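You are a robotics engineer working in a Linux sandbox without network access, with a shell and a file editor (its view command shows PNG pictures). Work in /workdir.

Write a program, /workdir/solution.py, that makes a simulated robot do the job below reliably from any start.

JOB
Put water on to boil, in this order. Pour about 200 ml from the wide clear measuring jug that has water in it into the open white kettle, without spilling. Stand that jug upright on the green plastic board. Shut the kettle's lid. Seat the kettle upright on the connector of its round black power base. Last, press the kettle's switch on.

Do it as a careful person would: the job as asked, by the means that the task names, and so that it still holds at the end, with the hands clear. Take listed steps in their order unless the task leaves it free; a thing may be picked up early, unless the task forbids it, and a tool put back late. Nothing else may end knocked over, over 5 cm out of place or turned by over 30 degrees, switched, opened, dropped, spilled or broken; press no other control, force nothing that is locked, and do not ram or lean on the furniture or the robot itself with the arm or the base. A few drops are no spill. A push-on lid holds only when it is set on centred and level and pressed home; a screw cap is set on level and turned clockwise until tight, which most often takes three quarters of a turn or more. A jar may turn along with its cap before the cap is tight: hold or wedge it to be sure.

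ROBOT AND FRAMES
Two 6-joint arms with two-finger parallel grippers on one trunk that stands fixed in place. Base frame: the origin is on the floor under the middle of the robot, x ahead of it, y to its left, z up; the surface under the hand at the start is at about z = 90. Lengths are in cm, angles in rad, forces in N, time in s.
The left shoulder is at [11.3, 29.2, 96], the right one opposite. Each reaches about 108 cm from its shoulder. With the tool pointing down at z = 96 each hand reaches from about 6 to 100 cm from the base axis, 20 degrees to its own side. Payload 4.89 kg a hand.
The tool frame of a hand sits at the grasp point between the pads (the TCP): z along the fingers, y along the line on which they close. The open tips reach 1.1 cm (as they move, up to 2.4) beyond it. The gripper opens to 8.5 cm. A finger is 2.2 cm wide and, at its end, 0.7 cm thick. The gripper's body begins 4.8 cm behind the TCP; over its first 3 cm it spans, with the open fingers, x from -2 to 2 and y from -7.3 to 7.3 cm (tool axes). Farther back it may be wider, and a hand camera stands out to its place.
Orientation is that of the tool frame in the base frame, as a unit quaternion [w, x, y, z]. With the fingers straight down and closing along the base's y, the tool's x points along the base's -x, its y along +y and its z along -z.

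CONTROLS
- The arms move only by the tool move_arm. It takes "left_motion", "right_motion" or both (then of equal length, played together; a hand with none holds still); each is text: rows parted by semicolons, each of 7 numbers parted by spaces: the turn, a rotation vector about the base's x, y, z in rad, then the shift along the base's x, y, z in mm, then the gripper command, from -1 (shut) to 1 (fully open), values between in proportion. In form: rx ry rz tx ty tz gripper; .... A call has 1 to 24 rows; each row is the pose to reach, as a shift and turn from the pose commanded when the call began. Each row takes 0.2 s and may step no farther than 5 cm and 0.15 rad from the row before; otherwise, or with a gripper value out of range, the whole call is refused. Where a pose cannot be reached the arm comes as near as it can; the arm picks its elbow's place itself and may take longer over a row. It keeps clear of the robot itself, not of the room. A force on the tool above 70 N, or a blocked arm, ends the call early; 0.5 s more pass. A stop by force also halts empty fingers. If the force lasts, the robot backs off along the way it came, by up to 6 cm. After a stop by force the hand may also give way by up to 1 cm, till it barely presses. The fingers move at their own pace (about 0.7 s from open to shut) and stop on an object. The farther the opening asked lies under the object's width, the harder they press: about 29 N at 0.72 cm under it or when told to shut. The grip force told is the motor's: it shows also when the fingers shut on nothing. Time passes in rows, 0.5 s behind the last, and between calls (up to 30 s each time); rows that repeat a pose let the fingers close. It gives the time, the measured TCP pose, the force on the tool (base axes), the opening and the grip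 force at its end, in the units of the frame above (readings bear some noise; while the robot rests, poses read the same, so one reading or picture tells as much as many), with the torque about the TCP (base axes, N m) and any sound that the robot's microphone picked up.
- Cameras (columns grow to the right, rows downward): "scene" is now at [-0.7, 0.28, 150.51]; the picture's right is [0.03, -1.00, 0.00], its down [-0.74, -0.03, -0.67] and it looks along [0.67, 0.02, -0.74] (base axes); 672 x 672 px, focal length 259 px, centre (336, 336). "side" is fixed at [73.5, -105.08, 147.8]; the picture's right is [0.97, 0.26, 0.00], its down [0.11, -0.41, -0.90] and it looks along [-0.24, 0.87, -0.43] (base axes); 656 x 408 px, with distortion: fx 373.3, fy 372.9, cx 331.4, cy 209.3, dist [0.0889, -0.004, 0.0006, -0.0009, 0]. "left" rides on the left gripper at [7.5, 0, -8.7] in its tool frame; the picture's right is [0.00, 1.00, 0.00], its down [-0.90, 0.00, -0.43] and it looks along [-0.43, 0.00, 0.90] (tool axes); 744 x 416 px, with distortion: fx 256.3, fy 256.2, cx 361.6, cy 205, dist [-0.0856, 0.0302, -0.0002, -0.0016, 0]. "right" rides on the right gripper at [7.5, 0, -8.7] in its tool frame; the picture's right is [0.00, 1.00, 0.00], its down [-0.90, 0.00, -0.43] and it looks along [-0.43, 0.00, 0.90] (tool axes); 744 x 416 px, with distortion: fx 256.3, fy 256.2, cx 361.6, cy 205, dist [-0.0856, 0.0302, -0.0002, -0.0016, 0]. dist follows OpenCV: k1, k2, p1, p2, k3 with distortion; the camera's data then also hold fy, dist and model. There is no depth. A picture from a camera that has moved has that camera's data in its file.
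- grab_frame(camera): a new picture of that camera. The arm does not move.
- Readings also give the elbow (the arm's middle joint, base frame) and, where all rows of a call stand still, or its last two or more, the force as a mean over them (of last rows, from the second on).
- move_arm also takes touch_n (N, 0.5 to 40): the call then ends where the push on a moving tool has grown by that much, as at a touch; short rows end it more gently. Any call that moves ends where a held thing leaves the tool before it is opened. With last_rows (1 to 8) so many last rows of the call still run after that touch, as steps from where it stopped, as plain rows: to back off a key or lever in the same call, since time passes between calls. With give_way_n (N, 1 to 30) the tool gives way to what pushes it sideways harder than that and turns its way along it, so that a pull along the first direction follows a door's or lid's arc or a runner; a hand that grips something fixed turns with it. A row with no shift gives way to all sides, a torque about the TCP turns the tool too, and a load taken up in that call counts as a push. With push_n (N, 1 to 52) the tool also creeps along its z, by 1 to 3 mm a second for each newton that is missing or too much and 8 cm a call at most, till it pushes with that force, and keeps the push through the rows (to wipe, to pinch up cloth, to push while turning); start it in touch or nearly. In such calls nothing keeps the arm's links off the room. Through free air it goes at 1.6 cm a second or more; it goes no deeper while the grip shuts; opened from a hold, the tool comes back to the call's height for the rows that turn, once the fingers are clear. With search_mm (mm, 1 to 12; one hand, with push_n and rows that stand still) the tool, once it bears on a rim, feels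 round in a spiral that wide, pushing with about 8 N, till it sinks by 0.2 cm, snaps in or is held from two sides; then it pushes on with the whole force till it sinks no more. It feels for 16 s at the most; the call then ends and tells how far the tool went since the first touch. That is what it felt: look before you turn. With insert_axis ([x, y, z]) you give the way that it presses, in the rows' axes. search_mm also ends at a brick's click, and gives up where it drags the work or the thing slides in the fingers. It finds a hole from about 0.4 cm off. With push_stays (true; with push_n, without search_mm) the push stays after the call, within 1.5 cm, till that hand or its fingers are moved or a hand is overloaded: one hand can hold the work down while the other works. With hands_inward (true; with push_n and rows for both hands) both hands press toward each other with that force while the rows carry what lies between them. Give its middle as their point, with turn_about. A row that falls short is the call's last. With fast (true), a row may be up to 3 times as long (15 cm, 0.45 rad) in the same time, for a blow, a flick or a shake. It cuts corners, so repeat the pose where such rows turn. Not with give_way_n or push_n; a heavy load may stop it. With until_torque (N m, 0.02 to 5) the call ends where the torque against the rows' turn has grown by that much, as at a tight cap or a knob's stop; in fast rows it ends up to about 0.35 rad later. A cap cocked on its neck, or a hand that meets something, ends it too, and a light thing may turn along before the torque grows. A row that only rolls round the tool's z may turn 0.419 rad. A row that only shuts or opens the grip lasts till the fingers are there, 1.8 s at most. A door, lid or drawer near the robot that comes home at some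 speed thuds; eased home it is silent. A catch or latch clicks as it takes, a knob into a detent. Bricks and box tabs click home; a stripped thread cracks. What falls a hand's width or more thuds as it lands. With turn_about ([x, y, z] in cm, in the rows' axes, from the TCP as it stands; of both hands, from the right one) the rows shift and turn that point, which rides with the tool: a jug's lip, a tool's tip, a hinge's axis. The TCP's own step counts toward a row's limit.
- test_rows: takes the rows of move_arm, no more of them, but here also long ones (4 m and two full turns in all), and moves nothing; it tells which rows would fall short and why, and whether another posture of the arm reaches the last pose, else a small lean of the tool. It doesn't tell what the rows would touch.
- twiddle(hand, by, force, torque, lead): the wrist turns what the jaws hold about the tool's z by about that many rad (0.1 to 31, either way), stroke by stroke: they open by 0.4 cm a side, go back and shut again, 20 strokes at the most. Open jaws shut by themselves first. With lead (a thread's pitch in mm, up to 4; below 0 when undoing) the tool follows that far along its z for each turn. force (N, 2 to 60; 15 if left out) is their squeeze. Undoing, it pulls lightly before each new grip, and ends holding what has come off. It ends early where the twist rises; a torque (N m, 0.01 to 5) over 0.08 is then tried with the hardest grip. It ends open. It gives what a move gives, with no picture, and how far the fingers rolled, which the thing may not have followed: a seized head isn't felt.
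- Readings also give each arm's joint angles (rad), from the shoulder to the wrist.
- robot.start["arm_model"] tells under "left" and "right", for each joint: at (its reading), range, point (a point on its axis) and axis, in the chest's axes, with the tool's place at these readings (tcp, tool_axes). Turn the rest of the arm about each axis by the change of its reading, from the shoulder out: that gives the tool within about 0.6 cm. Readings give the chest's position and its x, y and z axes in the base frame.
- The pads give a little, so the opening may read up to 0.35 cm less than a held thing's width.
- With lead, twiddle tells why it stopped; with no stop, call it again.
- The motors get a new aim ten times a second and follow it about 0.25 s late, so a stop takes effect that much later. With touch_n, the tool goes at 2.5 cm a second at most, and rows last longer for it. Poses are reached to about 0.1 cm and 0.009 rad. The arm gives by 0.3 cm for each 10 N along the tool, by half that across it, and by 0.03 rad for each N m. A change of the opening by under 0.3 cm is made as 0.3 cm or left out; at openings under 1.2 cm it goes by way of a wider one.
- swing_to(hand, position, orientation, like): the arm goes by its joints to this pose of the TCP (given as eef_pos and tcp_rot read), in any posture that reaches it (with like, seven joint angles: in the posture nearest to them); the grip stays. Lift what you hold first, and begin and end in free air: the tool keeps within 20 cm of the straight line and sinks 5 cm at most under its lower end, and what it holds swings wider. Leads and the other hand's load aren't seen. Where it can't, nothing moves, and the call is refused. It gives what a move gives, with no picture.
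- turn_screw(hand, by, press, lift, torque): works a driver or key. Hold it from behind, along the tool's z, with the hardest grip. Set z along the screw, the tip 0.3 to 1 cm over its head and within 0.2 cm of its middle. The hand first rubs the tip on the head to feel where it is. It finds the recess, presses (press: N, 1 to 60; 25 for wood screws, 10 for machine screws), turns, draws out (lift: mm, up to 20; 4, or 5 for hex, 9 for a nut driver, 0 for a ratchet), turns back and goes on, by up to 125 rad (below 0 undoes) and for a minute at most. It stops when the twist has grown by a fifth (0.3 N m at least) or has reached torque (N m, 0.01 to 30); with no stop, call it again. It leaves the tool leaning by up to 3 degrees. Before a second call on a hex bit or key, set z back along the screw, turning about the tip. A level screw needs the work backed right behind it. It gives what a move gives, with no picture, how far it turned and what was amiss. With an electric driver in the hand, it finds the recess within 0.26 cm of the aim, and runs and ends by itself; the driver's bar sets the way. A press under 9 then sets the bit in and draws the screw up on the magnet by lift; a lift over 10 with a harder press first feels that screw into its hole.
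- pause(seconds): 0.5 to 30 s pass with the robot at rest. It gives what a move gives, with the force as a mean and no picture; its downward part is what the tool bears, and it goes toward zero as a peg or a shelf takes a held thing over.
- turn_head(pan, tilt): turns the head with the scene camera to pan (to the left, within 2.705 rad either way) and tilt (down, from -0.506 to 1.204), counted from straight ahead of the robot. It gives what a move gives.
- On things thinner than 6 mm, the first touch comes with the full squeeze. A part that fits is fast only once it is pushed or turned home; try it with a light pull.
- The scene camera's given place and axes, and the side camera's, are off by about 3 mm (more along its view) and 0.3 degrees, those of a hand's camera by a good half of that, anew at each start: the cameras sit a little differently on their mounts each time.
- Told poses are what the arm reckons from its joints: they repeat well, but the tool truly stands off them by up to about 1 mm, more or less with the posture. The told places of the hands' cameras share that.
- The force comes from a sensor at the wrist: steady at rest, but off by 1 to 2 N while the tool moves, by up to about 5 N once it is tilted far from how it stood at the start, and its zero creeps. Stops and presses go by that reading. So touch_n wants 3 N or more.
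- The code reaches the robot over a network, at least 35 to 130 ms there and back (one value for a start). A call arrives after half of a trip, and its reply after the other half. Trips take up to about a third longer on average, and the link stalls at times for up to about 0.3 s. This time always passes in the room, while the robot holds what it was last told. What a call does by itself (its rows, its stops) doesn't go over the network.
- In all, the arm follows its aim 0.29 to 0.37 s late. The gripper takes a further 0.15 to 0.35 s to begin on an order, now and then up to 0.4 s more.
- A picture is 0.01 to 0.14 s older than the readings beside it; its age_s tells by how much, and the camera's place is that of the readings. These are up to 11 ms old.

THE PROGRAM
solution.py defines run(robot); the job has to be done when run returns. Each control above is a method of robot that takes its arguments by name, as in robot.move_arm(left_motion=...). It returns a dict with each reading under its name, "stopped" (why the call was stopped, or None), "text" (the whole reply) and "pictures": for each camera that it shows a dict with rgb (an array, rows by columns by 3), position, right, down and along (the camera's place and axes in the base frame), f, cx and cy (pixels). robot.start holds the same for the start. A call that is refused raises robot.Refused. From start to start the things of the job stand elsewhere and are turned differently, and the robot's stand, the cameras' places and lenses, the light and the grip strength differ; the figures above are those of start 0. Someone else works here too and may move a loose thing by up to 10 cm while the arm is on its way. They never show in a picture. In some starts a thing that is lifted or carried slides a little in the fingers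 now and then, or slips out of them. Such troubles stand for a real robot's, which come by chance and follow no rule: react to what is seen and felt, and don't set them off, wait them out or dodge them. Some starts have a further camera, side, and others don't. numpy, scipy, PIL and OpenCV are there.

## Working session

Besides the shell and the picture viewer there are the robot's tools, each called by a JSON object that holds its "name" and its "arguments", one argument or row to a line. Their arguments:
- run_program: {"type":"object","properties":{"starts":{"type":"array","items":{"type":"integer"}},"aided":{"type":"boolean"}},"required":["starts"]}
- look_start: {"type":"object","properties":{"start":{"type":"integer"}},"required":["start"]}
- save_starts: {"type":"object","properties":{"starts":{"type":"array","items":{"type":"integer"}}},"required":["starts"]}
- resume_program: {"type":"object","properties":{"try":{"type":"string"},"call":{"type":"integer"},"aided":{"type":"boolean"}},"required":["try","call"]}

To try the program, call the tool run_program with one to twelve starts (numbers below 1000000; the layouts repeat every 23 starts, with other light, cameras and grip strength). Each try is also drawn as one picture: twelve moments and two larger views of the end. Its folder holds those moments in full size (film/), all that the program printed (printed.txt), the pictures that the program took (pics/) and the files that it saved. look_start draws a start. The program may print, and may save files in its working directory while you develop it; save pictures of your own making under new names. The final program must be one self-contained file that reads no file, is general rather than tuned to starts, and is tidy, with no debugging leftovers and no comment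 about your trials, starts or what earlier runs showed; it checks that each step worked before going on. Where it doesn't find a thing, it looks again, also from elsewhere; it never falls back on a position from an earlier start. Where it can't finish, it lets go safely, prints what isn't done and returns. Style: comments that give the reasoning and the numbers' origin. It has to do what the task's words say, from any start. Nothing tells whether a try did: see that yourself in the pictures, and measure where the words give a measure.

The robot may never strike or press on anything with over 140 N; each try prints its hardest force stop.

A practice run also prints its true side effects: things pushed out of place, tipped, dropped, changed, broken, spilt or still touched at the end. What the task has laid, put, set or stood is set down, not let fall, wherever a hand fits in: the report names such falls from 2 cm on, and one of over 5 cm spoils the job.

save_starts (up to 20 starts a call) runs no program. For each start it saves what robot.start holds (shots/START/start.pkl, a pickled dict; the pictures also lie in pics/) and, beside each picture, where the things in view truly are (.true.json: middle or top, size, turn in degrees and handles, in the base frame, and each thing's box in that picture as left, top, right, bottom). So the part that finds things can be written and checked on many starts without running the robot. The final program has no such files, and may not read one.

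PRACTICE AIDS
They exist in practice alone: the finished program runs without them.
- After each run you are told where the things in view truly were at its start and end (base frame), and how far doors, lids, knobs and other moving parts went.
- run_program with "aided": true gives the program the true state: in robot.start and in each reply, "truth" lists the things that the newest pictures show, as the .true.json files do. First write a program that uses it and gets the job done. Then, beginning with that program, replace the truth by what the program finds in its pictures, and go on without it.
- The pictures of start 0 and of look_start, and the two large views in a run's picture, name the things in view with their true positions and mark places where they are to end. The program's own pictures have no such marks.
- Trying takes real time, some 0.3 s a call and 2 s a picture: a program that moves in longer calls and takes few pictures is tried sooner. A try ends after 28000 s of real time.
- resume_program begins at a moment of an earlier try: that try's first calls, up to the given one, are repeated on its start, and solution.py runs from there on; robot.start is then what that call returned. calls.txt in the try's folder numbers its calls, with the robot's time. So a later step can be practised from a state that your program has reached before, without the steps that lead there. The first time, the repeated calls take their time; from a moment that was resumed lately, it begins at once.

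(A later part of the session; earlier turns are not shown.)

{"name": "run_program", "arguments": {
  "starts": [4,21,22,10],
  "aided": true
}}

```text
start 4: the program ran to its end; ended at 418 s after 162 calls; force stops 0; side effects: none; picture: runs/022_start4/film.png
truly, at the start (base frame, cm): measuring jug middle [49.9, -11.7, 97.2], turned 174.0 degrees; kettle middle [49.4, 23.2, 99.8], turned 100.0 degrees; plastic board middle [53.8, -41.0, 90.5], turned -90.0 degrees; kettle lid middle [49.0, 25.3, 115.6], turned to 81.8 degrees (shut 0.0, open 82.0); kettle base middle [98.0, 3.8, 91.1], turned -90.0 degrees; kettle switch middle [58.5, 27.2, 92.2], turned to 0.0 degrees (shut 0.0, open 14.0)
truly, at the end (base frame, cm): measuring jug middle [52.5, -40.7, 98.3], turned 166.0 degrees; kettle middle [94.9, 3.9, 101.4], turned -180.0 degrees; plastic board middle [53.8, -41.0, 90.5], turned -90.0 degrees; kettle lid middle [97.7, 3.8, 111.5], turned to -0.0 degrees (shut 0.0, open 82.0); kettle base middle [98.0, 3.8, 91.1], turned -90.0 degrees; kettle switch middle [92.6, 13.4, 92.9], turned to 14.0 degrees (shut 0.0, open 14.0)
truly, parts that move: kettle lid turns from 0 (shut) to 82 (open) degrees: 81.8 at the start, -0 to 81.8 on the way, -0 at the end; kettle switch turns from 0 (shut) to 14 (open) degrees: 0 at the start, 0 to 14 on the way, 14 at the end; top drawer slides from 0 (shut) to 420 (open) mm: 0 at the start, 0 to 0 on the way, 0 at the end; dial turns from 0 (shut) to 355 (open) degrees: 0 at the start, 0 to 0 on the way, 0 at the end; kitchen scale tare button slides from 0 (shut) to 2 (open) mm: -0 at the start, -0 to -0 on the way, -0 at the end; blender speed dial turns from 0 (shut) to 120 (open)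 degrees: 0 at the start, 0 to 0 on the way, 0 at the end
0 err [0.04 0.24 0.  ] [ 0.   0.  -0.1] ev 31
[124] t=309.7   hold [49.1 21.3 92.9] y102 t0.3 err [0.05 0.21 0.02] [ 0.2 -0.2 -0. ] grip [ 7.88 16.18] 67.2 2.34
[124] t=309.7 carry to None [97.71  3.5  94.81] 180 route 32 z 104.0
   [125] t=312.7 stopped in row 7 (left hand): the held thing left the tool; the comman [] [46.3, 28.63, 117.85] [1.5, 0.9, -1.4]
[125] t=312.7 let go [49.2 21.2 90. ] y112 t0.0 err [-1.44 -0.15  0.  ] [0.  0.  3.6] [1.5, 0.9, -1.4]
Going on from a new look: the kettle has slipped out of the fingers.
[130] t=327.7   spot kettle look_closely/locate 2 [48.5 22.8 90. ] y110 t0.0 err [ 0.26 -0.    0.  ] [0.  0.  2.4] ev 58
[130] t=327.7 take left the kettle 67 cam -1.0
[133] t=334.0   spot kettle take/locate 1 [48.3 22.6 90. ] y108 t0.0 err [0.12 0.2  0.  ] [0.  0.  0.2] ev 24
[139] t=345.9   hold [48.2 22.3 93. ] y109 t1.7 err [-0.07  0.46 -0.04] [ 1.   1.4 -0.3] grip [ 7.64 16.41] 68.5 2.34
[139] t=345.9 carry to None [97.71  3.5  94.81] 170 route 32 z 104.0
[141] t=349.7   hold [ 50.5  20.2 104.5] y121 t1.1 err [-0.07  0.23  0.08] [-0.5  0.9 -0.4] grip [ 7.87 16.26] 67.3 2.34
[143] t=353.8   hold [ 64.3   8.1 103.6] y138 t4.4 err [0.04 0.32 0.04] [ 0.2  1.2 -0.1] grip [ 7.79 16.6 ] 62.5 2.34
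Going on from a new look: the kettle has slid in the fingers.
[143] t=353.8 carry to None [97.71  3.5  94.81] 180 route 19 z 104.0
[145] t=365.9   hold [ 73.5   3.5 104.4] y152 t0.9 err [0.05 0.29 0.13] [0.2 1.1 0. ] grip [ 7.78 16.53] 62.3 2.34
[147] t=369.6   hold [ 88.1   3.5 102.6] y167 t0.6 err [0.01 0.21 0.2 ] [0.1 1.8 0.4] grip [ 7.68 16.59] 62.7 2.34
[149] t=374.0   hold [97.6  3.6 94.9] y-180 t1.5 err [0.2  0.26 0.18] [-0.7  0.5 -0.5] grip [ 7.89 16.41] 61.4 2.34
   [151] t=380.9 stopped in row 18 (left hand): the force on the tool changed by as muc [] [89.82, 3.72, 108.15] [1.9, 1.6, -6.2]
[151] t=380.9 let go [97.8  3.5 91.8] y-180 t0.4 err [0.19 0.38 0.19] [-0.1  0.4 -0.5] [1.9, 1.6, -6.2]
[154] t=386.1   spot kettle lower/locate 1 [97.8  3.5 91.9] y180 t0.8 err [0.22 0.38 0.27] [ 0.1  0.8 -0.2] ev 30
[154] t=386.1 ===== press_switch
[157] t=395.2   spot kettle press_switch/begin_poke 1 [97.7  3.8 91.9] y-179 t0.3 err [0.28 0.07 0.29] [ 0.3 -0.   1.1] ev 16
[157] t=395.2 poke left z [ 0.17 -0.3  -0.94] x [-0.47  0.82 -0.34]
   [159] t=407.1 stopped in row 22 (left hand): the force on the tool changed by as muc ['heard: click'] [92.21, 13.25, 95.76] [0.6, 0.9, 0.7]
The kettle is on.
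[161] t=412.0 ===== withdraw
cpu 139 wall 04:08:40

start 21: the program ran to its end; ended at 338 s after 116 calls; force stops 0; side effects: measuring jug tipped; spilled 51 ml or g; something was spilt; picture: runs/022_start21/film.png
truly, at the start (base frame, cm): measuring jug middle [41.5, -1.6, 97.2], turned 43.0 degrees; kettle middle [45.4, 42.5, 99.8], turned -18.0 degrees; plastic board middle [43.6, -33.6, 90.5], turned 90.0 degrees; kettle lid middle [47.5, 41.9, 115.6], turned to 81.8 degrees (shut 0.0, open 82.0); kettle base middle [96.1, 21.4, 91.1], turned -12.0 degrees; kettle switch middle [44.7, 32.6, 92.2], turned to 0.0 degrees (shut 0.0, open 14.0)
truly, at the end (base frame, cm): measuring jug middle [46.5, -25.4, 95.9], turned 93.0 degrees; kettle middle [47.7, 47.2, 99.8], turned -54.0 degrees; plastic board middle [43.6, -33.6, 90.5], turned 90.0 degrees; kettle lid middle [49.0, 45.5, 115.6], turned to 82.0 degrees (shut 0.0, open 82.0); kettle base middle [96.1, 21.4, 91.1], turned -12.0 degrees; kettle switch middle [41.3, 39.5, 92.2], turned to 0.0 degrees (shut 0.0, open 14.0)
truly, parts that move: kettle lid turns from 0 (shut) to 82 (open) degrees: 81.8 at the start, 81.8 to 82 on the way, 82 at the end; kettle switch turns from 0 (shut) to 14 (open) degrees: 0 at the start, 0 to 0 on the way, 0 at the end; dial turns from 0 (shut) to 355 (open) degrees: 0 at the start, 0 to 0 on the way, 0 at the end; top drawer slides from 0 (shut) to 420 (open) mm: 0 at the start, 0 to 0 on the way, 0 at the end; spray bottle trigger turns from 0 (shut) to 20 (open) degrees: -0 at the start, -0 to -0 on the way, -0 at the end; kitchen scale tare button slides from 0 (shut) to 2 (open) mm: -0 at the start, -0 to -0 on the way, -0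 at the end
[ 5.52  5.08 -6.59] [ -5.5 -21.  -11.9] grip [ 7.66 12.51] 65.4 1.65
[73] t=206.8   hold [ 24.4  51.7 106.7] y174 t33.9 err [ 5.56  5.22 -6.55] [ -5.2 -20.7 -12.6] grip [ 7.66 12.51] 65.4 1.65
[76] t=212.5   hold [ 24.5  51.9 105.9] y174 t22.8 err [ 5.37  5.75 -6.36] [ -3.2 -20.2 -13.1] grip [ 7.66 12.51] 65.4 1.65
[79] t=218.9   hold [ 24.5  51.8 107.2] y174 t40.7 err [ 5.38  4.82 -6.75] [ -6.8 -20.9 -11.6] grip [ 7.66 12.51] 65.4 1.59
[80] t=221.8 water None
Poured about 203 of 250 ml.
[80] t=221.8 ===== stand_jug_on_board
[80] t=221.8 carry to the board [ 43.7  -33.53  94.1 ] 90 route 53 z 106.0
[82] t=229.8   hold [ 24.5  51.5 105.6] y134 t30.0 err [ 5.59  5.51 -6.49] [ -4.  -21.5 -11.9] grip [ 7.66 12.51] 65.4 1.59
[83] t=229.8   spot board carry/watch 2 [ 43.8 -33.3  91.1] y90 t0.0 err [0.21 0.29] ev 38
[85] t=236.7   hold [25.3 48.1 96.4] y90 t2.0 err [ 5.58  6.9  -5.9 ] [  1.7 -20.9 -12.6] grip [ 7.66 12.51] 65.4 1.59
[86] t=236.7   spot board carry/watch 2 [ 43.8 -33.3  91.1] y90 t0.0 err [0.22 0.29] ev 38
[88] t=243.8   hold [29.9 27.1 94. ] y90 t0.2 err [ 6.67  7.38 -6.68] [  3.  -24.6 -12.8] grip [ 7.66 12.51] 65.4 1.47
[89] t=243.8   spot board carry/watch 2 [ 43.8 -33.3  91.1] y90 t0.0 err [0.21 0.29] ev 38
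[91] t=249.9   hold [34.3  7.7 94.1] y90 t0.3 err [ 6.74  7.46 -6.59] [  3.2 -24.4 -13.4] grip [ 7.66 12.51] 65.4 1.47
[92] t=249.9   spot board carry/watch 2 [ 43.8 -33.3  91.1] y90 t0.0 err [0.22 0.28] ev 37
[94] t=256.8   hold [ 39.4 -14.   94. ] y90 t0.3 err [ 6.66  7.28 -6.7 ] [  2.7 -24.1 -13.9] grip [ 7.66 12.51] 65.4 1.47
[95] t=256.8   spot board carry/watch 2 [ 43.8 -33.3  91.1] y90 t0.0 err [0.17 0.3 ] ev 31
[96] t=263.4 let go [ 43.7 -33.5  91.1] y90 t0.0 err [ 8.44  7.47 -9.43] [  3.2 -26.3 -13.8] [-0.1, 0.0, -1.2]
   [97] t=265.0 None ['heard: thud'] [43.76, -25.86, 106.62] [-0.2, -0.3, 0.6]
Going on from a new look: the jug has slipped out of the fingers.
[101] t=271.2   spot jug look_closely/locate 2 NONE
[104] t=278.0   spot jug look_closely/locate 2 NONE
[107] t=282.8   spot jug look_closely/locate 2 NONE
[110] t=290.6   spot jug look_closely/locate 2 NONE
[110] t=290.6 NO VIEW left ['look_closely', 'locate']
[113] t=296.5   spot jug look_closely/locate 2 [60.7 -1.2 90. ] y132 t0.0 err [ 23.37 -17.45  13.64] [ -9.2 -30.5  32.8] ev 14
Not done, since the arms have no way for the jug: standing the jug on the board, shutting the lid, seating the kettle, pressing the switch.
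[113] t=296.5 ===== withdraw
cpu 939 wall 04:28:00

start 22: the program ran to its end; ended at 344 s after 133 calls; force stops 0; side effects: none; picture: runs/022_start22/film.png
truly, at the start (base frame, cm): measuring jug middle [44.9, -0.1, 97.2], turned 133.0 degrees; kettle middle [45.6, 41.2, 99.8], turned 128.0 degrees; plastic board middle [48.8, -36.0, 90.5], turned -90.0 degrees; kettle lid middle [44.2, 42.8, 115.6], turned to 81.8 degrees (shut 0.0, open 82.0); kettle base middle [96.8, 11.4, 91.1], turned -73.0 degrees; kettle switch middle [51.6, 49.0, 92.2], turned to 0.0 degrees (shut 0.0, open 14.0)
truly, at the end (base frame, cm): measuring jug middle [47.3, -35.3, 98.3], turned 149.0 degrees; kettle middle [93.7, 10.9, 101.4], turned -170.0 degrees; plastic board middle [48.8, -36.0, 90.5], turned -90.0 degrees; kettle lid middle [96.5, 11.3, 111.5], turned to -0.0 degrees (shut 0.0, open 82.0); kettle base middle [96.8, 11.4, 91.1], turned -73.0 degrees; kettle switch middle [89.7, 19.8, 92.9], turned to 14.0 degrees (shut 0.0, open 14.0)
truly, parts that move: kettle lid turns from 0 (shut) to 82 (open) degrees: 81.8 at the start, -0 to 81.8 on the way, -0 at the end; kettle switch turns from 0 (shut) to 14 (open) degrees: 0 at the start, 0 to 14 on the way, 14 at the end; dial turns from 0 (shut) to 355 (open) degrees: 0 at the start, 0 to 0 on the way, 0 at the end; top drawer slides from 0 (shut) to 420 (open) mm: 0 at the start, 0 to 0 on the way, 0 at the end; blender speed dial turns from 0 (shut) to 120 (open) degrees: 0 at the start, 0 to 0 on the way, 0 at the end; kitchen scale tare button slides from 0 (shut) to 2 (open) mm: -0 at the start, -0 to -0 on the way, -0 at the end; blender drive turns from 0 (shut) to 180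 (open) degrees: 0 at the start, 0 to 0 on the way, 0 at the end
]
[83] t=212.8   spot jug lower/locate 1 [ 48.5 -36.   91.1] y149 t0.0 err [0.15 0.03 0.05] [0. 0. 0.] ev 23
[83] t=212.8 ===== shut_lid
[86] t=218.8   spot kettle look_closely/locate 2 [47.2 39.  90. ] y125 t0.0 err [0.37 0.16 0.  ] [ 0.   0.  -3.8] ev 40
[89] t=228.3   spot kettle shut_lid/begin_poke 1 [47.2 38.7 90. ] y128 t0.0 err [0.11 0.33 0.  ] [ 0.   0.  -0.5] ev 27
[89] t=228.3 poke left z [ 0.1  -0.14 -0.98] x [-0.56  0.81 -0.17]
   [91] t=237.8 None ['heard: click'] [46.63, 39.75, 120.17] [0.3, 0.2, 0.4]
[94] t=241.0 ===== seat_kettle
[97] t=247.0   spot power base seat_kettle/locate 1 [96.7 11.2 89.9] y-0 t1.4 err [-0.07 -0.18] ev 20
[100] t=250.9   spot power base look_at_base/locate 1 [96.6 11.3 90.1] y-0 t0.4 err [-0.21 -0.1 ] ev 28
[103] t=264.2   spot kettle look_closely/locate 2 [47.3 39.1 90. ] y129 t0.0 err [0.41 0.03 0.  ] [0.  0.  0.5] ev 47
[103] t=264.2 take left the kettle 70 cam -1.0
[106] t=272.1   spot kettle take/locate 1 [47.3 38.6 90. ] y128 t0.0 err [0.05 0.31 0.  ] [ 0.   0.  -0.2] ev 13
[112] t=284.7   hold [47.1 38.3 92.9] y128 t0.8 err [ 0.01  0.23 -0.02] [ 0.5  0.6 -0.4] grip [ 7.7  16.34] 70.7 2.41
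[112] t=284.7 carry to None [96.58 11.3  94.73] -170 route 35 z 104.0
[114] t=288.7   hold [ 50.5  34.  104.3] y141 t0.8 err [-0.01  0.26 -0.26] [ 0.2  0.7 -0.4] grip [ 7.72 16.63] 71.3 2.41
[116] t=293.4   hold [ 63.9  17.1 104.5] y159 t0.6 err [-0.07  0.23 -0.11] [-0.   1.2 -0.6] grip [ 7.76 16.55] 70.9 2.41
[118] t=297.6   hold [ 80.6  11.3 104.5] y174 t0.3 err [ 0.    0.1  -0.03] [-0.2  1.  -0.1] grip [ 7.73 16.47] 70.8 2.41
[120] t=302.6   hold [96.6 11.4 94.8] y-170 t0.1 err [-0.01  0.11 -0.02] [ 0.   0.8 -0.2] grip [ 7.69 16.44] 70.7 2.41
   [122] t=309.7 stopped in row 19 (left hand): the force on the tool changed by as muc [] [88.94, 10.02, 107.88] [0.5, -1.0, -6.0]
[122] t=309.7 let go [96.7 11.3 91.5] y-170 t0.5 err [ 0.12  0.14 -0.09] [-0.   0.5 -0.7] [0.5, -1.0, -6.0]
[125] t=314.4   spot kettle lower/locate 1 [96.4 11.3 91.7] y-170 t1.4 err [0.34 0.14 0.11] [-0.1 -1.4 -0.3] ev 28
[125] t=314.4 ===== press_switch
[128] t=322.1   spot kettle press_switch/begin_poke 1 [96.6 11.4 91.6] y-168 t0.6 err [0.18 0.03 0.04] [-0.3  0.5  1.1] ev 16
[128] t=322.1 poke left z [ 0.22 -0.26 -0.94] x [-0.61  0.72 -0.34]
   [130] t=334.1 stopped in row 23 (left hand): the force on the tool changed by as muc ['heard: click'] [89.29, 19.85, 95.67] [0.9, 0.0, 2.0]
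The kettle is on.
[132] t=339.1 ===== withdraw
cpu 110 wall 04:07:17

start 10: the program ran to its end; ended at 394 s after 149 calls; force stops 0; side effects: none; picture: runs/022_start10/film.png
truly, at the start (base frame, cm): measuring jug middle [47.6, -3.7, 97.2], turned -17.0 degrees; kettle middle [44.3, 22.5, 99.8], turned -134.0 degrees; plastic board middle [48.8, -36.0, 90.5], turned -90.0 degrees; kettle lid middle [42.9, 20.9, 115.6], turned to 81.8 degrees (shut 0.0, open 82.0); kettle base middle [97.5, 14.1, 91.1], turned -16.0 degrees; kettle switch middle [35.7, 27.5, 92.2], turned to 0.0 degrees (shut 0.0, open 14.0)
truly, at the end (base frame, cm): measuring jug middle [48.8, -34.2, 98.3], turned 75.0 degrees; kettle middle [94.5, 13.6, 101.4], turned -170.0 degrees; plastic board middle [48.8, -36.0, 90.5], turned -90.0 degrees; kettle lid middle [97.2, 14.1, 111.5], turned to -0.0 degrees (shut 0.0, open 82.0); kettle base middle [97.5, 14.1, 91.1], turned -16.0 degrees; kettle switch middle [90.5, 22.6, 92.9], turned to 14.0 degrees (shut 0.0, open 14.0)
truly, parts that move: kettle lid turns from 0 (shut) to 82 (open) degrees: 81.8 at the start, -0 to 81.8 on the way, -0 at the end; kettle switch turns from 0 (shut) to 14 (open) degrees: 0 at the start, 0 to 14 on the way, 14 at the end; top drawer slides from 0 (shut) to 420 (open) mm: 0 at the start, 0 to 0 on the way, 0 at the end; dial turns from 0 (shut) to 355 (open) degrees: 0 at the start, 0 to 0 on the way, 0 at the end; blender speed dial turns from 0 (shut) to 120 (open) degrees: 0 at the start, 0 to 0 on the way, 0 at the end; second drawer slides from 0 (shut) to 420 (open) mm: 0 at the start, 0 to 0 on the way, 0 at the end; blender drive turns from 0 (shut) to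 180 (open) degrees: 0 at the start, 0 to 0 on the way, 0 at the end
98] t=251.5   spot jug lower/locate 2 [ 48.3 -35.3  91.1] y75 t0.0 err [0.38 0.18 0.05] [0.  0.  0.4] ev 30
[98] t=251.5 ===== shut_lid
[101] t=257.9   spot kettle look_closely/locate 2 [47.  24.6 90. ] y-133 t0.0 err [-0.34  0.48  0.  ] [0.  0.  0.9] ev 53
[105] t=273.8   spot kettle shut_lid/begin_poke 1 [46.4 24.6 90. ] y-134 t0.0 err [0.11 0.05 0.  ] [0. 0. 0.] ev 32
[105] t=273.8 poke left z [ 0.12  0.13 -0.98] x [-0.67 -0.72 -0.17]
   [106] t=279.2 None ['heard: click'] [41.2, 19.36, 120.99] [0.3, -0.2, -0.7]
[110] t=286.3 ===== seat_kettle
[113] t=292.9   spot power base seat_kettle/locate 1 [97.7 14.2 89.6] y-0 t2.0 err [0.15 0.06] ev 31
[116] t=300.0   spot power base look_at_base/locate 1 [97.6 14.1 89.4] y-0 t1.1 err [ 0.07 -0.04] ev 29
[119] t=311.3   spot kettle look_closely/locate 2 [47.1 24.6 90. ] y-133 t0.0 err [-0.36  0.53  0.  ] [0.  0.  0.7] ev 37
[119] t=311.3 take left the kettle 73 cam -1.0
[122] t=320.4   spot kettle take/locate 1 [46.4 24.7 90. ] y-134 t0.0 err [0.06 0.04 0.  ] [ 0.   0.  -0.1] ev 32
[128] t=332.7   hold [46.7 24.7 92.5] y-135 t0.5 err [-0.01  0.04 -0.35] [ 0.1 -0.5  0. ] grip [ 8.  16.5] 72.2 2.4
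[128] t=332.7 carry to None [97.53 14.06 94.04] -170 route 31 z 104.0
[130] t=336.6   hold [ 49.4  23.6 104.4] y-142 t1.1 err [-0.14  0.03 -0.45] [0.1 0.5 0.1] grip [ 7.83 16.71] 73.0 2.4
[132] t=340.8   hold [ 67.1  15.2 104.5] y-152 t0.6 err [-0.07  0.01 -0.48] [-0.3  0.2 -0.5] grip [ 7.85 16.66] 72.8 2.4
[134] t=344.7   hold [ 84.2  13.9 104.5] y-161 t0.5 err [-0.05  0.1  -0.5 ] [0.5 0.2 0. ] grip [ 7.84 16.64] 72.8 2.4
[136] t=349.6   hold [97.4 14.  94.1] y-170 t0.5 err [ 0.08  0.05 -0.49] [-0.1 -0.5 -0.4] grip [ 7.85 16.59] 72.6 2.4
   [138] t=356.1 stopped in row 16 (left hand): the force on the tool changed by as muc [] [89.8, 12.74, 107.75] [0.2, 0.4, -5.1]
[138] t=356.1 let go [97.7 14.  91.2] y-170 t0.5 err [ 0.01  0.17 -0.42] [ 0.3 -0.2 -0.4] [0.2, 0.4, -5.1]
[141] t=362.0   spot kettle lower/locate 1 [97.4 14.  91.4] y-170 t0.9 err [ 0.19  0.08 -0.25] [ 0.1 -0.9  0.3] ev 32
[141] t=362.0 ===== press_switch
[144] t=372.1   spot kettle press_switch/begin_poke 1 [97.5 14.  91. ] y-170 t1.3 err [ 0.04  0.1  -0.63] [-0.7  1.1  0.1] ev 16
[144] t=372.1 poke left z [ 0.22 -0.26 -0.94] x [-0.61  0.72 -0.34]
   [146] t=383.6 stopped in row 20 (left hand): the force on the tool changed by as muc ['heard: click'] [90.24, 22.54, 95.67] [-0.1, 1.1, 1.2]
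The kettle is on.
[148] t=388.5 ===== withdraw
cpu 128 wall 04:07:58
```

```bash
cd /workdir; cp solution_021.py viz/solution_021.py; cut -c1-230 runs/022_start21/printed.txt | head -90
```

```text
wall 03:51:31
[0] t=0.0 ===== survey
[0] t=0.0   spot kettle survey/locate 3 [42.3 43.4 90. ] y-18 t0.0 err [-0.08 -0.1   0.  ] [0.  0.  0.1] ev 95
[0] t=0.0   spot jug survey/locate 3 [40.4 -2.9 90. ] y43 t0.0 err [-0.16 -0.14  0.05] [ 0.   0.  -0.5] ev 76
[0] t=0.0   spot board survey/locate 3 [ 43.7 -33.5  91.1] y90 t0.0 err [0.1  0.07] ev 97
[2] t=31.7 ===== pour
[5] t=35.2   spot jug look_closely/locate 2 [40.4 -2.8 90. ] y43 t0.0 err [-0.09 -0.13  0.05] [ 0.   0.  -0.4] ev 42
[5] t=35.2 take left the jug 65 cam 1.0
[8] t=57.3   spot jug take/locate 1 [40.3 -2.8 90. ] y43 t0.0 err [-0.1  -0.02  0.05] [ 0.   0.  -0.7] ev 35
[14] t=68.8   hold [40.2 -2.8 93.1] y43 t0.6 err [-0.07  0.04  0.  ] [ 0.2  0.5 -0.1] grip [ 7.65 12.56] 65.4 2.13
[17] t=76.3   hold [40.3 -2.9 93.6] y43 t29.9 err [-0.09 -0.12  0.07] [-0.3  0.3  0.1] grip [ 7.65 12.51] 65.4 2.13
[20] t=81.8   hold [40.1 -2.9 94. ] y43 t36.8 err [-0.03 -0.09  0.05] [-0.3  0.2 -0.2] grip [ 7.64 12.51] 65.5 2.13
[23] t=87.1   hold [40.3 -2.7 93.8] y43 t34.0 err [ 0.01 -0.03  0.02] [ 0.1 -0.4  0.3] grip [ 7.62 12.52] 65.5 2.13
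[24] t=91.8 water 250.0
[24] t=91.8 carry to the kettle [ 26.06  57.02 106.45] 140 route 32 z 106.0
[26] t=96.1   hold [37.2 11.1 94. ] y65 t0.4 err [-0.06  0.01  0.07] [0.3 0.2 0.4] grip [ 7.67 12.51] 65.3 2.13
[27] t=96.1   spot kettle carry/watch 2 [42.4 43.6 90. ] y-18 t0.0 err [-0.07  0.15  0.  ] [0.  0.  0.1] ev 43
[29] t=102.3   hold [31.7 29.2 94. ] y94 t0.2 err [-0.    0.    0.03] [-0.1 -0.1  0.1] grip [ 7.66 12.51] 65.4 2.13
[30] t=102.3   spot kettle carry/watch 2 [42.  43.2 90. ] y-18 t0.0 err [-0.37 -0.39  0.  ] [0. 0. 0.] ev 31
   [31] FELL SHORT left [-1.49 -0.93  2.21  0.88  1.41  0.38] [ 23.59  43.89 106.69] goal [ 20.47  52.64 106.51] [[-1.82 -0.83  2.2   0.96  1.44  0.3 ]] | time: 106.9
left_eef_pos: [23.59, 43.89, 106.69]
left_tcp_rot: [0.129, 0.795, -0.566, 0.175]
left_contact_force: [6.9, -1.1, 1.8]
left_torque: [-0.16, 0.41, 0.39]
left_gripper_width: 2.04
left_grasp_force: 34.2
left_joint angles: [-1.491, -0.927, 0.0, 2.211, 0.876, 1.407, 0.38]
left_elbow: [3.91, 8.11, 121.49]
left hand out of reach, approached as far as the arm can: row 7 (row 7: the arm would me
Going on from a new look: the arm has stopped short with the jug.
[31] t=106.9 carry to the kettle [ 26.06  57.02 106.45] 140 route 16 z 106.0
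[33] t=110.2   hold [25.8 46.8 94.1] y126 t0.6 err [ 4.38  6.88 -4.41] [  1.9 -15.3 -16.1] grip [ 7.66 12.51] 65.4 1.92
[34] t=110.2   spot kettle carry/watch 2 NONE
[36] t=116.1   hold [ 26.2  57.  106.5] y140 t29.6 err [ 3.96  5.13 -5.27] [ -6.3 -14.5 -14.7] grip [ 7.66 12.51] 65.4 1.92
[37] t=116.1   spot kettle carry/watch 2 [45.5 49.4 90. ] y-50 t0.0 err [-0.19 -0.33  0.  ] [0.  0.  3.3] ev 20
[41] t=128.6   spot kettle look_closely/locate 2 [45.5 49.4 90. ] y-50 t0.0 err [-0.16 -0.32  0.  ] [0.  0.  2.8] ev 58
Going on from a new look: the kettle has been moved.
[43] t=141.9 carry to the kettle [ 24.39  51.79 106.45] 174 route 9 z 107.0
[45] t=144.9   hold [ 25.3  54.2 106.5] y156 t29.5 err [ 3.33  5.32 -5.  ] [ -5.2 -12.4 -13.3] grip [ 7.66 12.51] 65.4 1.92
[46] t=144.9   spot kettle carry/watch 2 [45.5 49.5 90. ] y-49 t0.0 err [-0.17 -0.27  0.  ] [0.  0.  3.9] ev 32
[48] t=149.8   hold [ 24.4  51.9 106.5] y174 t29.8 err [ 3.26  5.07 -5.07] [ -6.2 -11.9 -13.2] grip [ 7.66 12.51] 65.4 1.95
[49] t=149.8   spot kettle carry/watch 2 [45.7 49.6 90. ] y-50 t0.0 err [-0.18 -0.1   0.  ] [0.  0.  2.9] ev 45
[52] t=157.0   hold [ 28.3  51.3 112. ] y173 t54.9 err [ 3.47  3.16 -5.86] [-14.3 -13.8 -12.9] grip [ 7.66 12.51] 65.4 1.92
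[52] t=157.0   spot kettle tip_out/watch 2 [45.7 49.6 90. ] y-51 t0.0 err [-0.18 -0.    0.  ] [0.  0.  2.6] ev 33
[54] t=165.3   hold [ 28.   51.5 113.2] y174 t62.2 err [ 3.97  2.52 -6.18] [-16.5 -16.  -11.6] grip [ 7.66 12.51] 65.4 1.95
[56] t=171.4   hold [ 28.   51.3 114.4] y173 t69.4 err [ 4.32  1.51 -6.61] [-20.5 -17.4 -11.7] grip [ 7.66 12.51] 65.4 1.92
[58] t=177.2   hold [ 28.4  51.2 115.5] y174 t75.5 err [ 4.41  0.22 -6.81] [-25.9 -18.1 -11.4] grip [ 7.66 12.51] 65.4 1.89
[60] t=179.4   hold [ 28.3  51.4 115.7] y174 t76.3 err [ 4.59  0.06 -6.87] [-26.1 -19.1 -11.2] grip [ 7.66 12.51] 65.4 1.89
[62] t=185.6   hold [ 28.3  51.4 115.7] y174 t76.3 err [ 4.59  0.06 -6.86] [-26.1 -19.1 -11.2] grip [ 7.66 12.51] 65.4 1.89
[67] t=196.0   hold [ 24.5  51.8 106.5] y174 t30.0 err [ 5.52  5.46 -6.47] [ -4.3 -21.  -12.3] grip [ 7.66 12.51] 65.4 1.65
[70] t=201.6   hold [ 24.5  51.9 106.9] y174 t36.7 err [ 5.52  5.08 -6.59] [ -5.5 -21.  -11.9] grip [ 7.66 12.51] 65.4 1.65
[73] t=206.8   hold [ 24.4  51.7 106.7] y174 t33.9 err [ 5.56  5.22 -6.55] [ -5.2 -20.7 -12.6] grip [ 7.66 12.51] 65.4 1.65
[76] t=212.5   hold [ 24.5  51.9 105.9] y174 t22.8 err [ 5.37  5.75 -6.36] [ -3.2 -20.2 -13.1] grip [ 7.66 12.51] 65.4 1.65
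[79] t=218.9   hold [ 24.5  51.8 107.2] y174 t40.7 err [ 5.38  4.82 -6.75] [ -6.8 -20.9 -11.6] grip [ 7.66 12.51] 65.4 1.59
[80] t=221.8 water None
Poured about 203 of 250 ml.
[80] t=221.8 ===== stand_jug_on_board
[80] t=221.8 carry to the board [ 43.7  -33.53  94.1 ] 90 route 53 z 106.0
[82] t=229.8   hold [ 24.5  51.5 105.6] y134 t30.0 err [ 5.59  5.51 -6.49] [ -4.  -21.5 -11.9] grip [ 7.66 12.51] 65.4 1.59
[83] t=229.8   spot board carry/watch 2 [ 43.8 -33.3  91.1] y90 t0.0 err [0.21 0.29] ev 38
[85] t=236.7   hold [25.3 48.1 96.4] y90 t2.0 err [ 5.58  6.9  -5.9 ] [  1.7 -20.9 -12.6] grip [ 7.66 12.51] 65.4 1.59
[86] t=236.7   spot board carry/watch 2 [ 43.8 -33.3  91.1] y90 t0.0 err [0.22 0.29] ev 38
[88] t=243.8   hold [29.9 27.1 94. ] y90 t0.2 err [ 6.67  7.38 -6.68] [  3.  -24.6 -12.8] grip [ 7.66 12.51] 65.4 1.47
[89] t=243.8   spot board carry/watch 2 [ 43.8 -33.3  91.1] y90 t0.0 err [0.21 0.29] ev 38
[91] t=249.9   hold [34.3  7.7 94.1] y90 t0.3 err [ 6.74  7.46 -6.59] [  3.2 -24.4 -13.4] grip [ 7.66 12.51] 65.4 1.47
[92] t=249.9   spot board carry/watch 2 [ 43.8 -33.3  91.1] y90 t0.0 err [0.22 0.28] ev 37
[94] t=256.8   hold [ 39.4 -14.   94. ] y90 t0.3 err [ 6.66  7.28 -6.7 ] [  2.7 -24.1 -13.9] grip [ 7.66 12.51] 65.4 1.47
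[95] t=256.8   spot board carry/watch 2 [ 43.8 -33.3  91.1] y90 t0.0 err [0.17 0.3 ] ev 31
[96] t=263.4 let go [ 43.7 -33.5  91.1] y90 t0.0 err [ 8.44  7.47 -9.43] [  3.2 -26.3 -13.8] [-0.1, 0.0, -1.2]
   [97] t=265.0 None ['heard: thud'] [43.76, -25.86, 106.62] [-0.2, -0.3, 0.6]
Going on from a new look: the jug has slipped out of the fingers.
[101] t=271.2   spot jug look_closely/locate 2 NONE
[104] t=278.0   spot jug look_closely/locate 2 NONE
[107] t=282.8   spot jug look_closely/locate 2 NONE
[110] t=290.6   spot jug look_closely/locate 2 NONE
[110] t=290.6 NO VIEW left ['look_closely', 'locate']
[113] t=296.5   spot jug look_closely/locate 2 [60.7 -1.2 90. ] y132 t0.0 err [ 23.37 -17.45  13.64] [ -9.2 -30.5  32.8] ev 14
Not done, since the arms have no way for the jug: standing the jug on the board, shutting the lid, seating the kettle, pressing the switch.
[113] t=296.5 ===== withdraw
cpu 939 wall 04:28:00
```

```bash
cd /workdir; for s in 4 22 10; do echo "=== $s"; grep -v "spot" runs/022_start$s/printed.txt | cut -c1-200 | awk '/shut_lid/{exit}1'; done
```

```text
=== 4
wall 03:51:31
[0] t=0.0 ===== survey
[1] t=25.1 ===== pour
[4] t=28.9 take left the jug 65 cam 1.0
[15] t=58.1   hold [ 51.6 -11.8  93.3] y174 t0.8 err [0.01 0.08 0.41] [-0.   0.8 -0.7] grip [ 7.5  12.45] 65.8 2.13
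[18] t=65.6   hold [ 51.5 -11.8  93.5] y174 t30.3 err [0.02 0.11 0.36] [-0.5  1.1 -1.1] grip [ 7.5  12.45] 65.5 2.13
[21] t=70.9   hold [ 51.5 -11.8  94.1] y174 t37.4 err [0.15 0.12 0.21] [-0.4  0.2 -0.5] grip [ 7.5  12.44] 65.2 2.13
[24] t=76.3   hold [ 51.5 -11.8  93.8] y174 t33.9 err [0.07 0.11 0.32] [-0.6  1.1 -1. ] grip [ 7.5  12.41] 65.0 2.13
[25] t=81.2 water 260.0
[25] t=81.2 carry to the kettle [ 45.11  -0.73 106.5 ] -103 route 19 z 107.0
[27] t=84.7   hold [49.5 -8.1 94.1] y-157 t0.2 err [ 0.07 -0.01  0.44] [-0.2  1.2  0.1] grip [ 7.48 12.41] 64.9 2.13
[30] t=90.2   hold [47.  -4.3 96.2] y-123 t1.0 err [0.16 0.06 0.33] [0.4 0.1 0. ] grip [ 7.47 12.42] 64.7 2.13
[33] t=96.1   hold [ 45.   -0.6 106.5] y-102 t29.4 err [ 0.18 -0.18  0.27] [-0.7  0.6 -0.3] grip [ 7.44 12.44] 64.6 2.13
[37] t=102.3   hold [ 45.9   2.9 111.9] y-103 t54.5 err [-0.02 -0.21  0.2 ] [-0.6  1.2 -0.6] grip [ 7.45 12.53] 64.9 2.13
[39] t=110.1   hold [ 45.9   2.7 113. ] y-102 t61.6 err [ 0.06 -0.23  0.15] [-0.7  0.8 -0.6] grip [ 7.44 12.52] 64.7 2.13
[41] t=116.0   hold [ 45.9   2.8 114.4] y-102 t68.5 err [ 0.04 -0.39  0.1 ] [-1.7  0.8 -0.3] grip [ 7.44 12.55] 64.8 2.13
[43] t=121.6   hold [ 46.    3.  115.4] y-103 t74.7 err [ 0.09 -0.1   0.04] [ 0.6  0.5 -0.1] grip [ 7.44 12.6 ] 65.1 2.13
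[45] t=127.9   hold [ 46.    3.  115.4] y-104 t74.3 err [ 0.   -0.11  0.03] [ 0.5  0.8 -0.3] grip [ 7.44 12.65] 65.5 2.13
[50] t=138.2   hold [ 45.1  -0.8 106.6] y-102 t30.2 err [ 0.02 -0.16  0.22] [0.2 1.1 0.2] grip [ 7.42 12.56] 65.1 2.13
[53] t=143.5   hold [ 45.1  -0.9 107.1] y-103 t37.2 err [ 0.1  -0.21  0.2 ] [-0.1  0.7  0.1] grip [ 7.43 12.51] 64.8 2.13
[56] t=148.6   hold [ 45.1  -0.8 106.8] y-103 t34.0 err [ 0.2  -0.24  0.2 ] [-0.4 -0.1 -0.5] grip [ 7.42 12.48] 64.6 2.13
[57] t=151.3 water 62.0
Poured about 198 of 260 ml.
[57] t=151.3 ===== stand_jug_on_board
[57] t=151.3 carry to the board [ 53.6  -41.07  94.1 ] 165 route 22 z 107.0
[59] t=155.0   hold [47.1 -9.6 94. ] y-129 t0.2 err [ 0.19 -0.07  0.35] [-0.1  0.2 -1.2] grip [ 7.43 12.46] 64.8 2.13
[62] t=161.6   hold [ 50.6 -26.6  94.1] y-165 t0.2 err [0.27 0.04 0.32] [ 0.1  0.1 -0.5] grip [ 7.45 12.44] 64.8 2.13
[65] t=168.6   hold [ 53.  -40.9  93.3] y165 t4.2 err [0.15 0.15 0.36] [-0.3  0.4 -0.7] grip [ 7.64 12.64] 60.6 2.17
Going on from a new look: the jug has slid in the fingers.
[65] t=168.6 carry to the board [ 53.6  -41.07  94.1 ] 165 route 4 z 94.0
[67] t=170.7   hold [ 53.5 -41.1  94.2] y165 t0.3 err [0.21 0.22 0.35] [ 0.3  0.3 -0.9] grip [ 7.65 12.63] 60.5 2.17
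   [70] t=179.9 stopped in row 12 (left hand): the force on the tool changed by as muc [] [46.17, -39.17, 104.26] [1.3, 1.3, 0.6]
[70] t=179.9 let go [ 53.7 -41.1  91.7] y165 t0.5 err [0.29 0.09 0.65] [-0.1  0.5 -0.3] [1.3, 1.3, 0.6]
   [72] FELL SHORT left [ 1.07  0.88  0.63  1.87  1.94 -2.38] [ 44.24 -38.63 107.93] goal [ 42.01 -38.13 112.13] [[ 1.1   0.85  0.58  1.78  1.94 -2.36]] | time: 183.2
left_eef_pos: [44.24, -38.63, 107.93]
left_tcp_rot: [0.031, 0.961, -0.118, 0.248]
left_contact_force: [1.2, 1.4, -0.6]
left_torque: [-0.19, 0.14, -0.1]
left_gripper_width: 4.51
left_grasp_force: 0.0
left_joint angles: [1.075, 0.876, 0.0, 0.634, 1.871, 1.936, -2.379]
left_elbow: [20.87, 13.0, 123.2]
left hand out of reach, approached as far as the arm can: row 5 (row 5: the arm would me
=== 22
wall 03:51:30
[0] t=0.0 ===== survey
[2] t=32.5 ===== pour
[5] t=36.6 take left the jug 65 cam 1.0
[14] t=60.1   hold [45.7 -1.2 93. ] y132 t0.3 err [0.02 0.04 0.13] [-0.2  0.8  0. ] grip [ 7.5  12.57] 64.9 2.11
[17] t=67.7   hold [45.6 -1.2 93.5] y132 t29.8 err [0.09 0.1  0.04] [ 0.4  0.4 -0.1] grip [ 7.48 12.6 ] 64.6 2.11
[20] t=73.1   hold [45.7 -1.1 94. ] y132 t37.1 err [0.02 0.04 0.05] [-0.4  0.7 -0.6] grip [ 7.48 12.64] 64.7 2.11
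[23] t=78.6   hold [45.5 -1.  93.8] y132 t34.3 err [0.13 0.06 0.15] [-0.9  0.5 -1.8] grip [ 7.52 12.71] 64.0 2.15
[24] t=83.3 water 258.0
[24] t=83.3 carry to the kettle [ 48.87  17.36 106.49] -86 route 43 z 106.0
[26] t=87.9   hold [45.9  2.6 93.4] y95 t4.0 err [-0.09  0.04  0.15] [-0.2  0.7  0.2] grip [ 7.7  12.86] 59.9 2.15
Going on from a new look: the jug has slid in the fingers.
[26] t=87.9 carry to the kettle [ 48.87  17.36 106.49] -86 route 36 z 106.0
[28] t=92.9   hold [46.3  5.2 94. ] y60 t0.3 err [-0.07  0.13  0.12] [ 0.2  0.8 -0.2] grip [ 7.74 12.82] 59.7 2.15
[31] t=98.5   hold [47.1  8.5 94. ] y21 t0.2 err [-0.05  0.08  0.07] [-0.1  0.2 -0.5] grip [ 7.77 12.81] 59.6 2.15
[34] t=103.8   hold [47.8 11.8 94.3] y-18 t0.2 err [-0.05 -0.02  0.06] [ 0.1  0.1 -0.4] grip [ 7.77 12.8 ] 59.5 2.15
[37] t=109.2   hold [48.1 13.8 97.2] y-58 t0.9 err [-0.04 -0.19  0.13] [-0.3  0.2  0.3] grip [ 7.76 12.77] 59.2 2.15
[40] t=115.2   hold [ 48.9  16.4 106.1] y-87 t33.3 err [ 0.14 -0.16 -0.  ] [ 0.1 -0.3 -1.2] grip [ 7.8  13.09] 55.7 2.15
Going on from a new look: the jug has slid in the fingers.
[40] t=115.2 carry to the kettle [ 48.87  17.36 106.49] -86 route 4 z 106.0
[42] t=117.9   hold [ 48.9  17.3 106.5] y-86 t30.3 err [ 0.16 -0.23 -0.02] [-0.4 -0.3 -0.8] grip [ 7.8  13.09] 55.9 2.15
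[46] t=124.6   hold [ 48.6  21.2 112. ] y-86 t54.4 err [ 0.07 -0.36  0.07] [-1.2  0.4 -0.8] grip [ 7.8  13.08] 55.7 2.15
[48] t=133.4   hold [ 48.5  20.9 113.1] y-85 t61.6 err [ 0.12 -0.54  0.09] [-2.8  0.4 -1.3] grip [ 7.78 13.07] 55.7 2.15
[50] t=139.4   hold [ 48.6  21.  114.3] y-86 t68.6 err [ 0.12 -0.6   0.03] [-3.3  0.  -1.3] grip [ 7.75 13.07] 55.8 2.15
[52] t=145.1   hold [ 48.6  21.3 115.5] y-84 t75.3 err [ 0.18 -0.68  0.07] [-3.9 -0.1 -0.7] grip [ 7.75 13.07] 55.7 2.15
[54] t=151.5   hold [ 48.6  21.3 115.6] y-84 t75.3 err [ 0.18 -0.67  0.07] [-3.8  0.  -0.7] grip [ 7.74 13.07] 55.7 2.15
[59] t=162.1   hold [ 48.9  17.5 106.4] y-86 t29.5 err [ 0.14 -0.23 -0.  ] [-0.8 -0.  -1.1] grip [ 7.76 13.08] 55.9 2.15
[62] t=167.5   hold [ 48.9  17.4 107. ] y-86 t36.9 err [ 0.04 -0.23  0.1 ] [-0.7  0.6 -1.2] grip [ 7.77 13.09] 56.0 2.15
[65] t=172.9   hold [ 48.8  17.3 106.8] y-85 t33.9 err [ 0.05 -0.29  0.13] [-1.3  0.5 -1.5] grip [ 7.78 13.06] 55.9 2.15
[66] t=175.9 water 58.0
Poured about 200 of 258 ml.
[66] t=175.9 ===== stand_jug_on_board
[66] t=175.9 carry to the board [ 48.42 -36.04  94.1 ] 150 route 27 z 106.0
[68] t=179.4   hold [48.9 10.7 94. ] y-108 t0.6 err [ 0.18 -0.21  0.06] [ 0.3 -0.2 -0.2] grip [ 7.78 13.02] 55.7 2.15
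[71] t=185.6   hold [48.7 -6.4 94. ] y-145 t0.2 err [ 0.13 -0.11  0.07] [-0.1  0.2 -0.3] grip [ 7.75 13.03] 55.6 2.15
[74] t=192.3   hold [ 48.6 -21.2  94. ] y-177 t0.3 err [ 0.17 -0.09  0.06] [-0.2  0.1  0.4] grip [ 7.74 13.03] 55.6 2.15
[77] t=199.3   hold [ 48.3 -36.2  94.1] y150 t0.2 err [0.22 0.03 0.12] [ 0.1 -0.2  1. ] grip [ 7.74 13.03] 55.4 2.15
   [80] t=208.9 stopped in row 15 (left hand): the force on the tool changed by as muc [] [41.79, -32.03, 104.21] [1.8, -0.9, -0.7]
[80] t=208.9 let go [ 48.4 -36.   91.2] y150 t0.2 err [0.2  0.07 0.03] [-0.2  0.1  0.6] [1.8, -0.9, -0.7]
=== 10
wall 03:51:31
[0] t=0.0 ===== survey
[2] t=29.6 ===== pour
[5] t=33.5 take left the jug 75 cam 1.0
[17] t=69.8   hold [45.7 -3.3 92.6] y-16 t0.7 err [-0.25 -0.   -0.34] [0.5 0.6 0.9] grip [ 7.41 13.05] 75.5 2.16
[17] t=69.8 carry to None [48.58 -3.29 93.  ] 0 route 6 z 93.0
[19] t=76.3   hold [48.6 -3.3 93. ] y-0 t0.3 err [-0.17 -0.13 -0.33] [0.1 0.1 1.4] grip [ 7.41 13.05] 75.4 2.16
   [21] t=82.7 stopped in row 18 (left hand): the force on the tool changed by as muc [] [56.01, -3.31, 102.71] [1.0, -0.3, -3.1]
[21] t=82.7 let go [48.5 -3.3 89.7] y0 t0.5 err [-0.27 -0.14 -0.33] [0.1 0.5 1.5] [1.0, -0.3, -3.1]
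[27] t=89.8 take left the jug 65 cam 1.0
[36] t=110.7   hold [48.3 -3.5 92.6] y0 t0.3 err [-0.26 -0.05 -0.31] [0.  0.3 0.4] grip [ 7.89 13.01] 65.5 2.16
[39] t=119.1   hold [48.3 -3.6 93.6] y0 t29.9 err [-0.25 -0.06 -0.25] [0.  0.2 0.4] grip [ 7.85 12.95] 65.3 2.12
[42] t=124.5   hold [48.2 -3.6 94.1] y1 t36.9 err [-0.19 -0.01 -0.23] [0.2 0.2 0.4] grip [ 7.83 12.93] 65.2 2.12
[45] t=129.3   hold [48.4 -3.5 93.8] y0 t33.9 err [-0.25  0.03 -0.28] [0.9 0.1 1. ] grip [ 7.79 12.93] 65.3 2.12
[46] t=134.1 water 268.0
[46] t=134.1 carry to the kettle [ 67.13  26.43 106.55] 5 route 24 z 107.0
[48] t=139.3   hold [49.  -2.  96.5] y1 t29.7 err [-0.22 -0.02 -0.27] [1.  0.4 1.4] grip [ 7.8  12.94] 65.3 2.12
[51] t=145.8   hold [ 58.6  12.6 101.3] y3 t30.6 err [-0.24 -0.03 -0.21] [0.3 0.4 1. ] grip [ 7.81 12.91] 65.2 2.12
[54] t=152.2   hold [ 67.1  26.4 106.5] y4 t29.9 err [-0.3  -0.03 -0.21] [0.7 0.6 0.7] grip [ 7.82 12.92] 65.3 2.12
[58] t=159.0   hold [ 63.3  26.1 111.9] y5 t53.5 err [-0.28 -0.09 -0.22] [0.5 0.4 0.8] grip [ 7.78 12.94] 65.4 2.12
[60] t=167.4   hold [ 63.7  26.1 113. ] y5 t61.0 err [-0.17  0.04 -0.2 ] [1.2 0.3 0.7] grip [ 7.74 12.91] 65.2 2.12
[62] t=173.4   hold [ 63.5  26.2 114.1] y6 t67.8 err [-0.17 -0.08 -0.17] [0.  0.4 0.3] grip [ 7.71 12.92] 65.3 2.12
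[64] t=179.2   hold [ 63.4  26.2 115.4] y4 t74.5 err [-0.04  0.52 -0.26] [ 4.9 -0.6  1. ] grip [ 7.7 12.9] 65.2 2.12
[66] t=185.4   hold [ 63.4  26.2 115.4] y4 t74.7 err [-0.01  0.53 -0.26] [ 4.9 -0.8  1.1] grip [ 7.69 12.88] 65.1 2.12
[71] t=195.7   hold [ 67.1  26.5 106.5] y5 t29.9 err [-0.06  0.01 -0.32] [ 0.4 -0.5  0.3] grip [ 7.76 12.89] 65.1 2.12
[74] t=201.1   hold [ 67.   26.3 107. ] y5 t36.7 err [-0.21 -0.09 -0.21] [0.1 0.4 0.1] grip [ 7.78 12.91] 65.3 2.12
[77] t=206.4   hold [ 67.2  26.4 106.8] y6 t33.6 err [-0.25 -0.03 -0.22] [0.5 0.4 0.8] grip [ 7.79 12.91] 65.2 2.12
[78] t=209.0 water 64.0
Poured about 204 of 268 ml.
[78] t=209.0 ===== stand_jug_on_board
[78] t=209.0 carry to the board [ 48.28 -35.89  94.1 ] 75 route 31 z 106.0
[80] t=212.2   hold [ 62.9  12.6 103.7] y20 t22.1 err [-0.28 -0.06 -0.21] [0.3 0.7 0.8] grip [ 7.83 12.96] 65.4 2.12
[83] t=218.9   hold [57.4 -5.7 99.3] y40 t5.6 err [-0.18 -0.03 -0.34] [ 0.2 -0.2  0.9] grip [ 7.84 12.95] 65.2 2.12
[86] t=225.4   hold [ 53.1 -19.6  94. ] y57 t0.4 err [-0.18  0.01 -0.34] [0.2 0.4 0.4] grip [ 7.84 13.  ] 65.4 2.12
[89] t=232.3   hold [ 48.3 -35.9  94.1] y75 t0.3 err [-0.28 -0.06 -0.33] [-0.3  0.4  0.5] grip [ 7.83 13.02] 65.4 2.12
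   [92] t=242.4 stopped in row 19 (left hand): the force on the tool changed by as muc [] [50.39, -28.31, 103.77] [0.8, 1.2, -2.6]
[92] t=242.4 let go [ 48.3 -36.   90.8] y75 t0.4 err [-0.27  0.01 -0.34] [-0.   0.4  0.4] [0.8, 1.2, -2.6]
```

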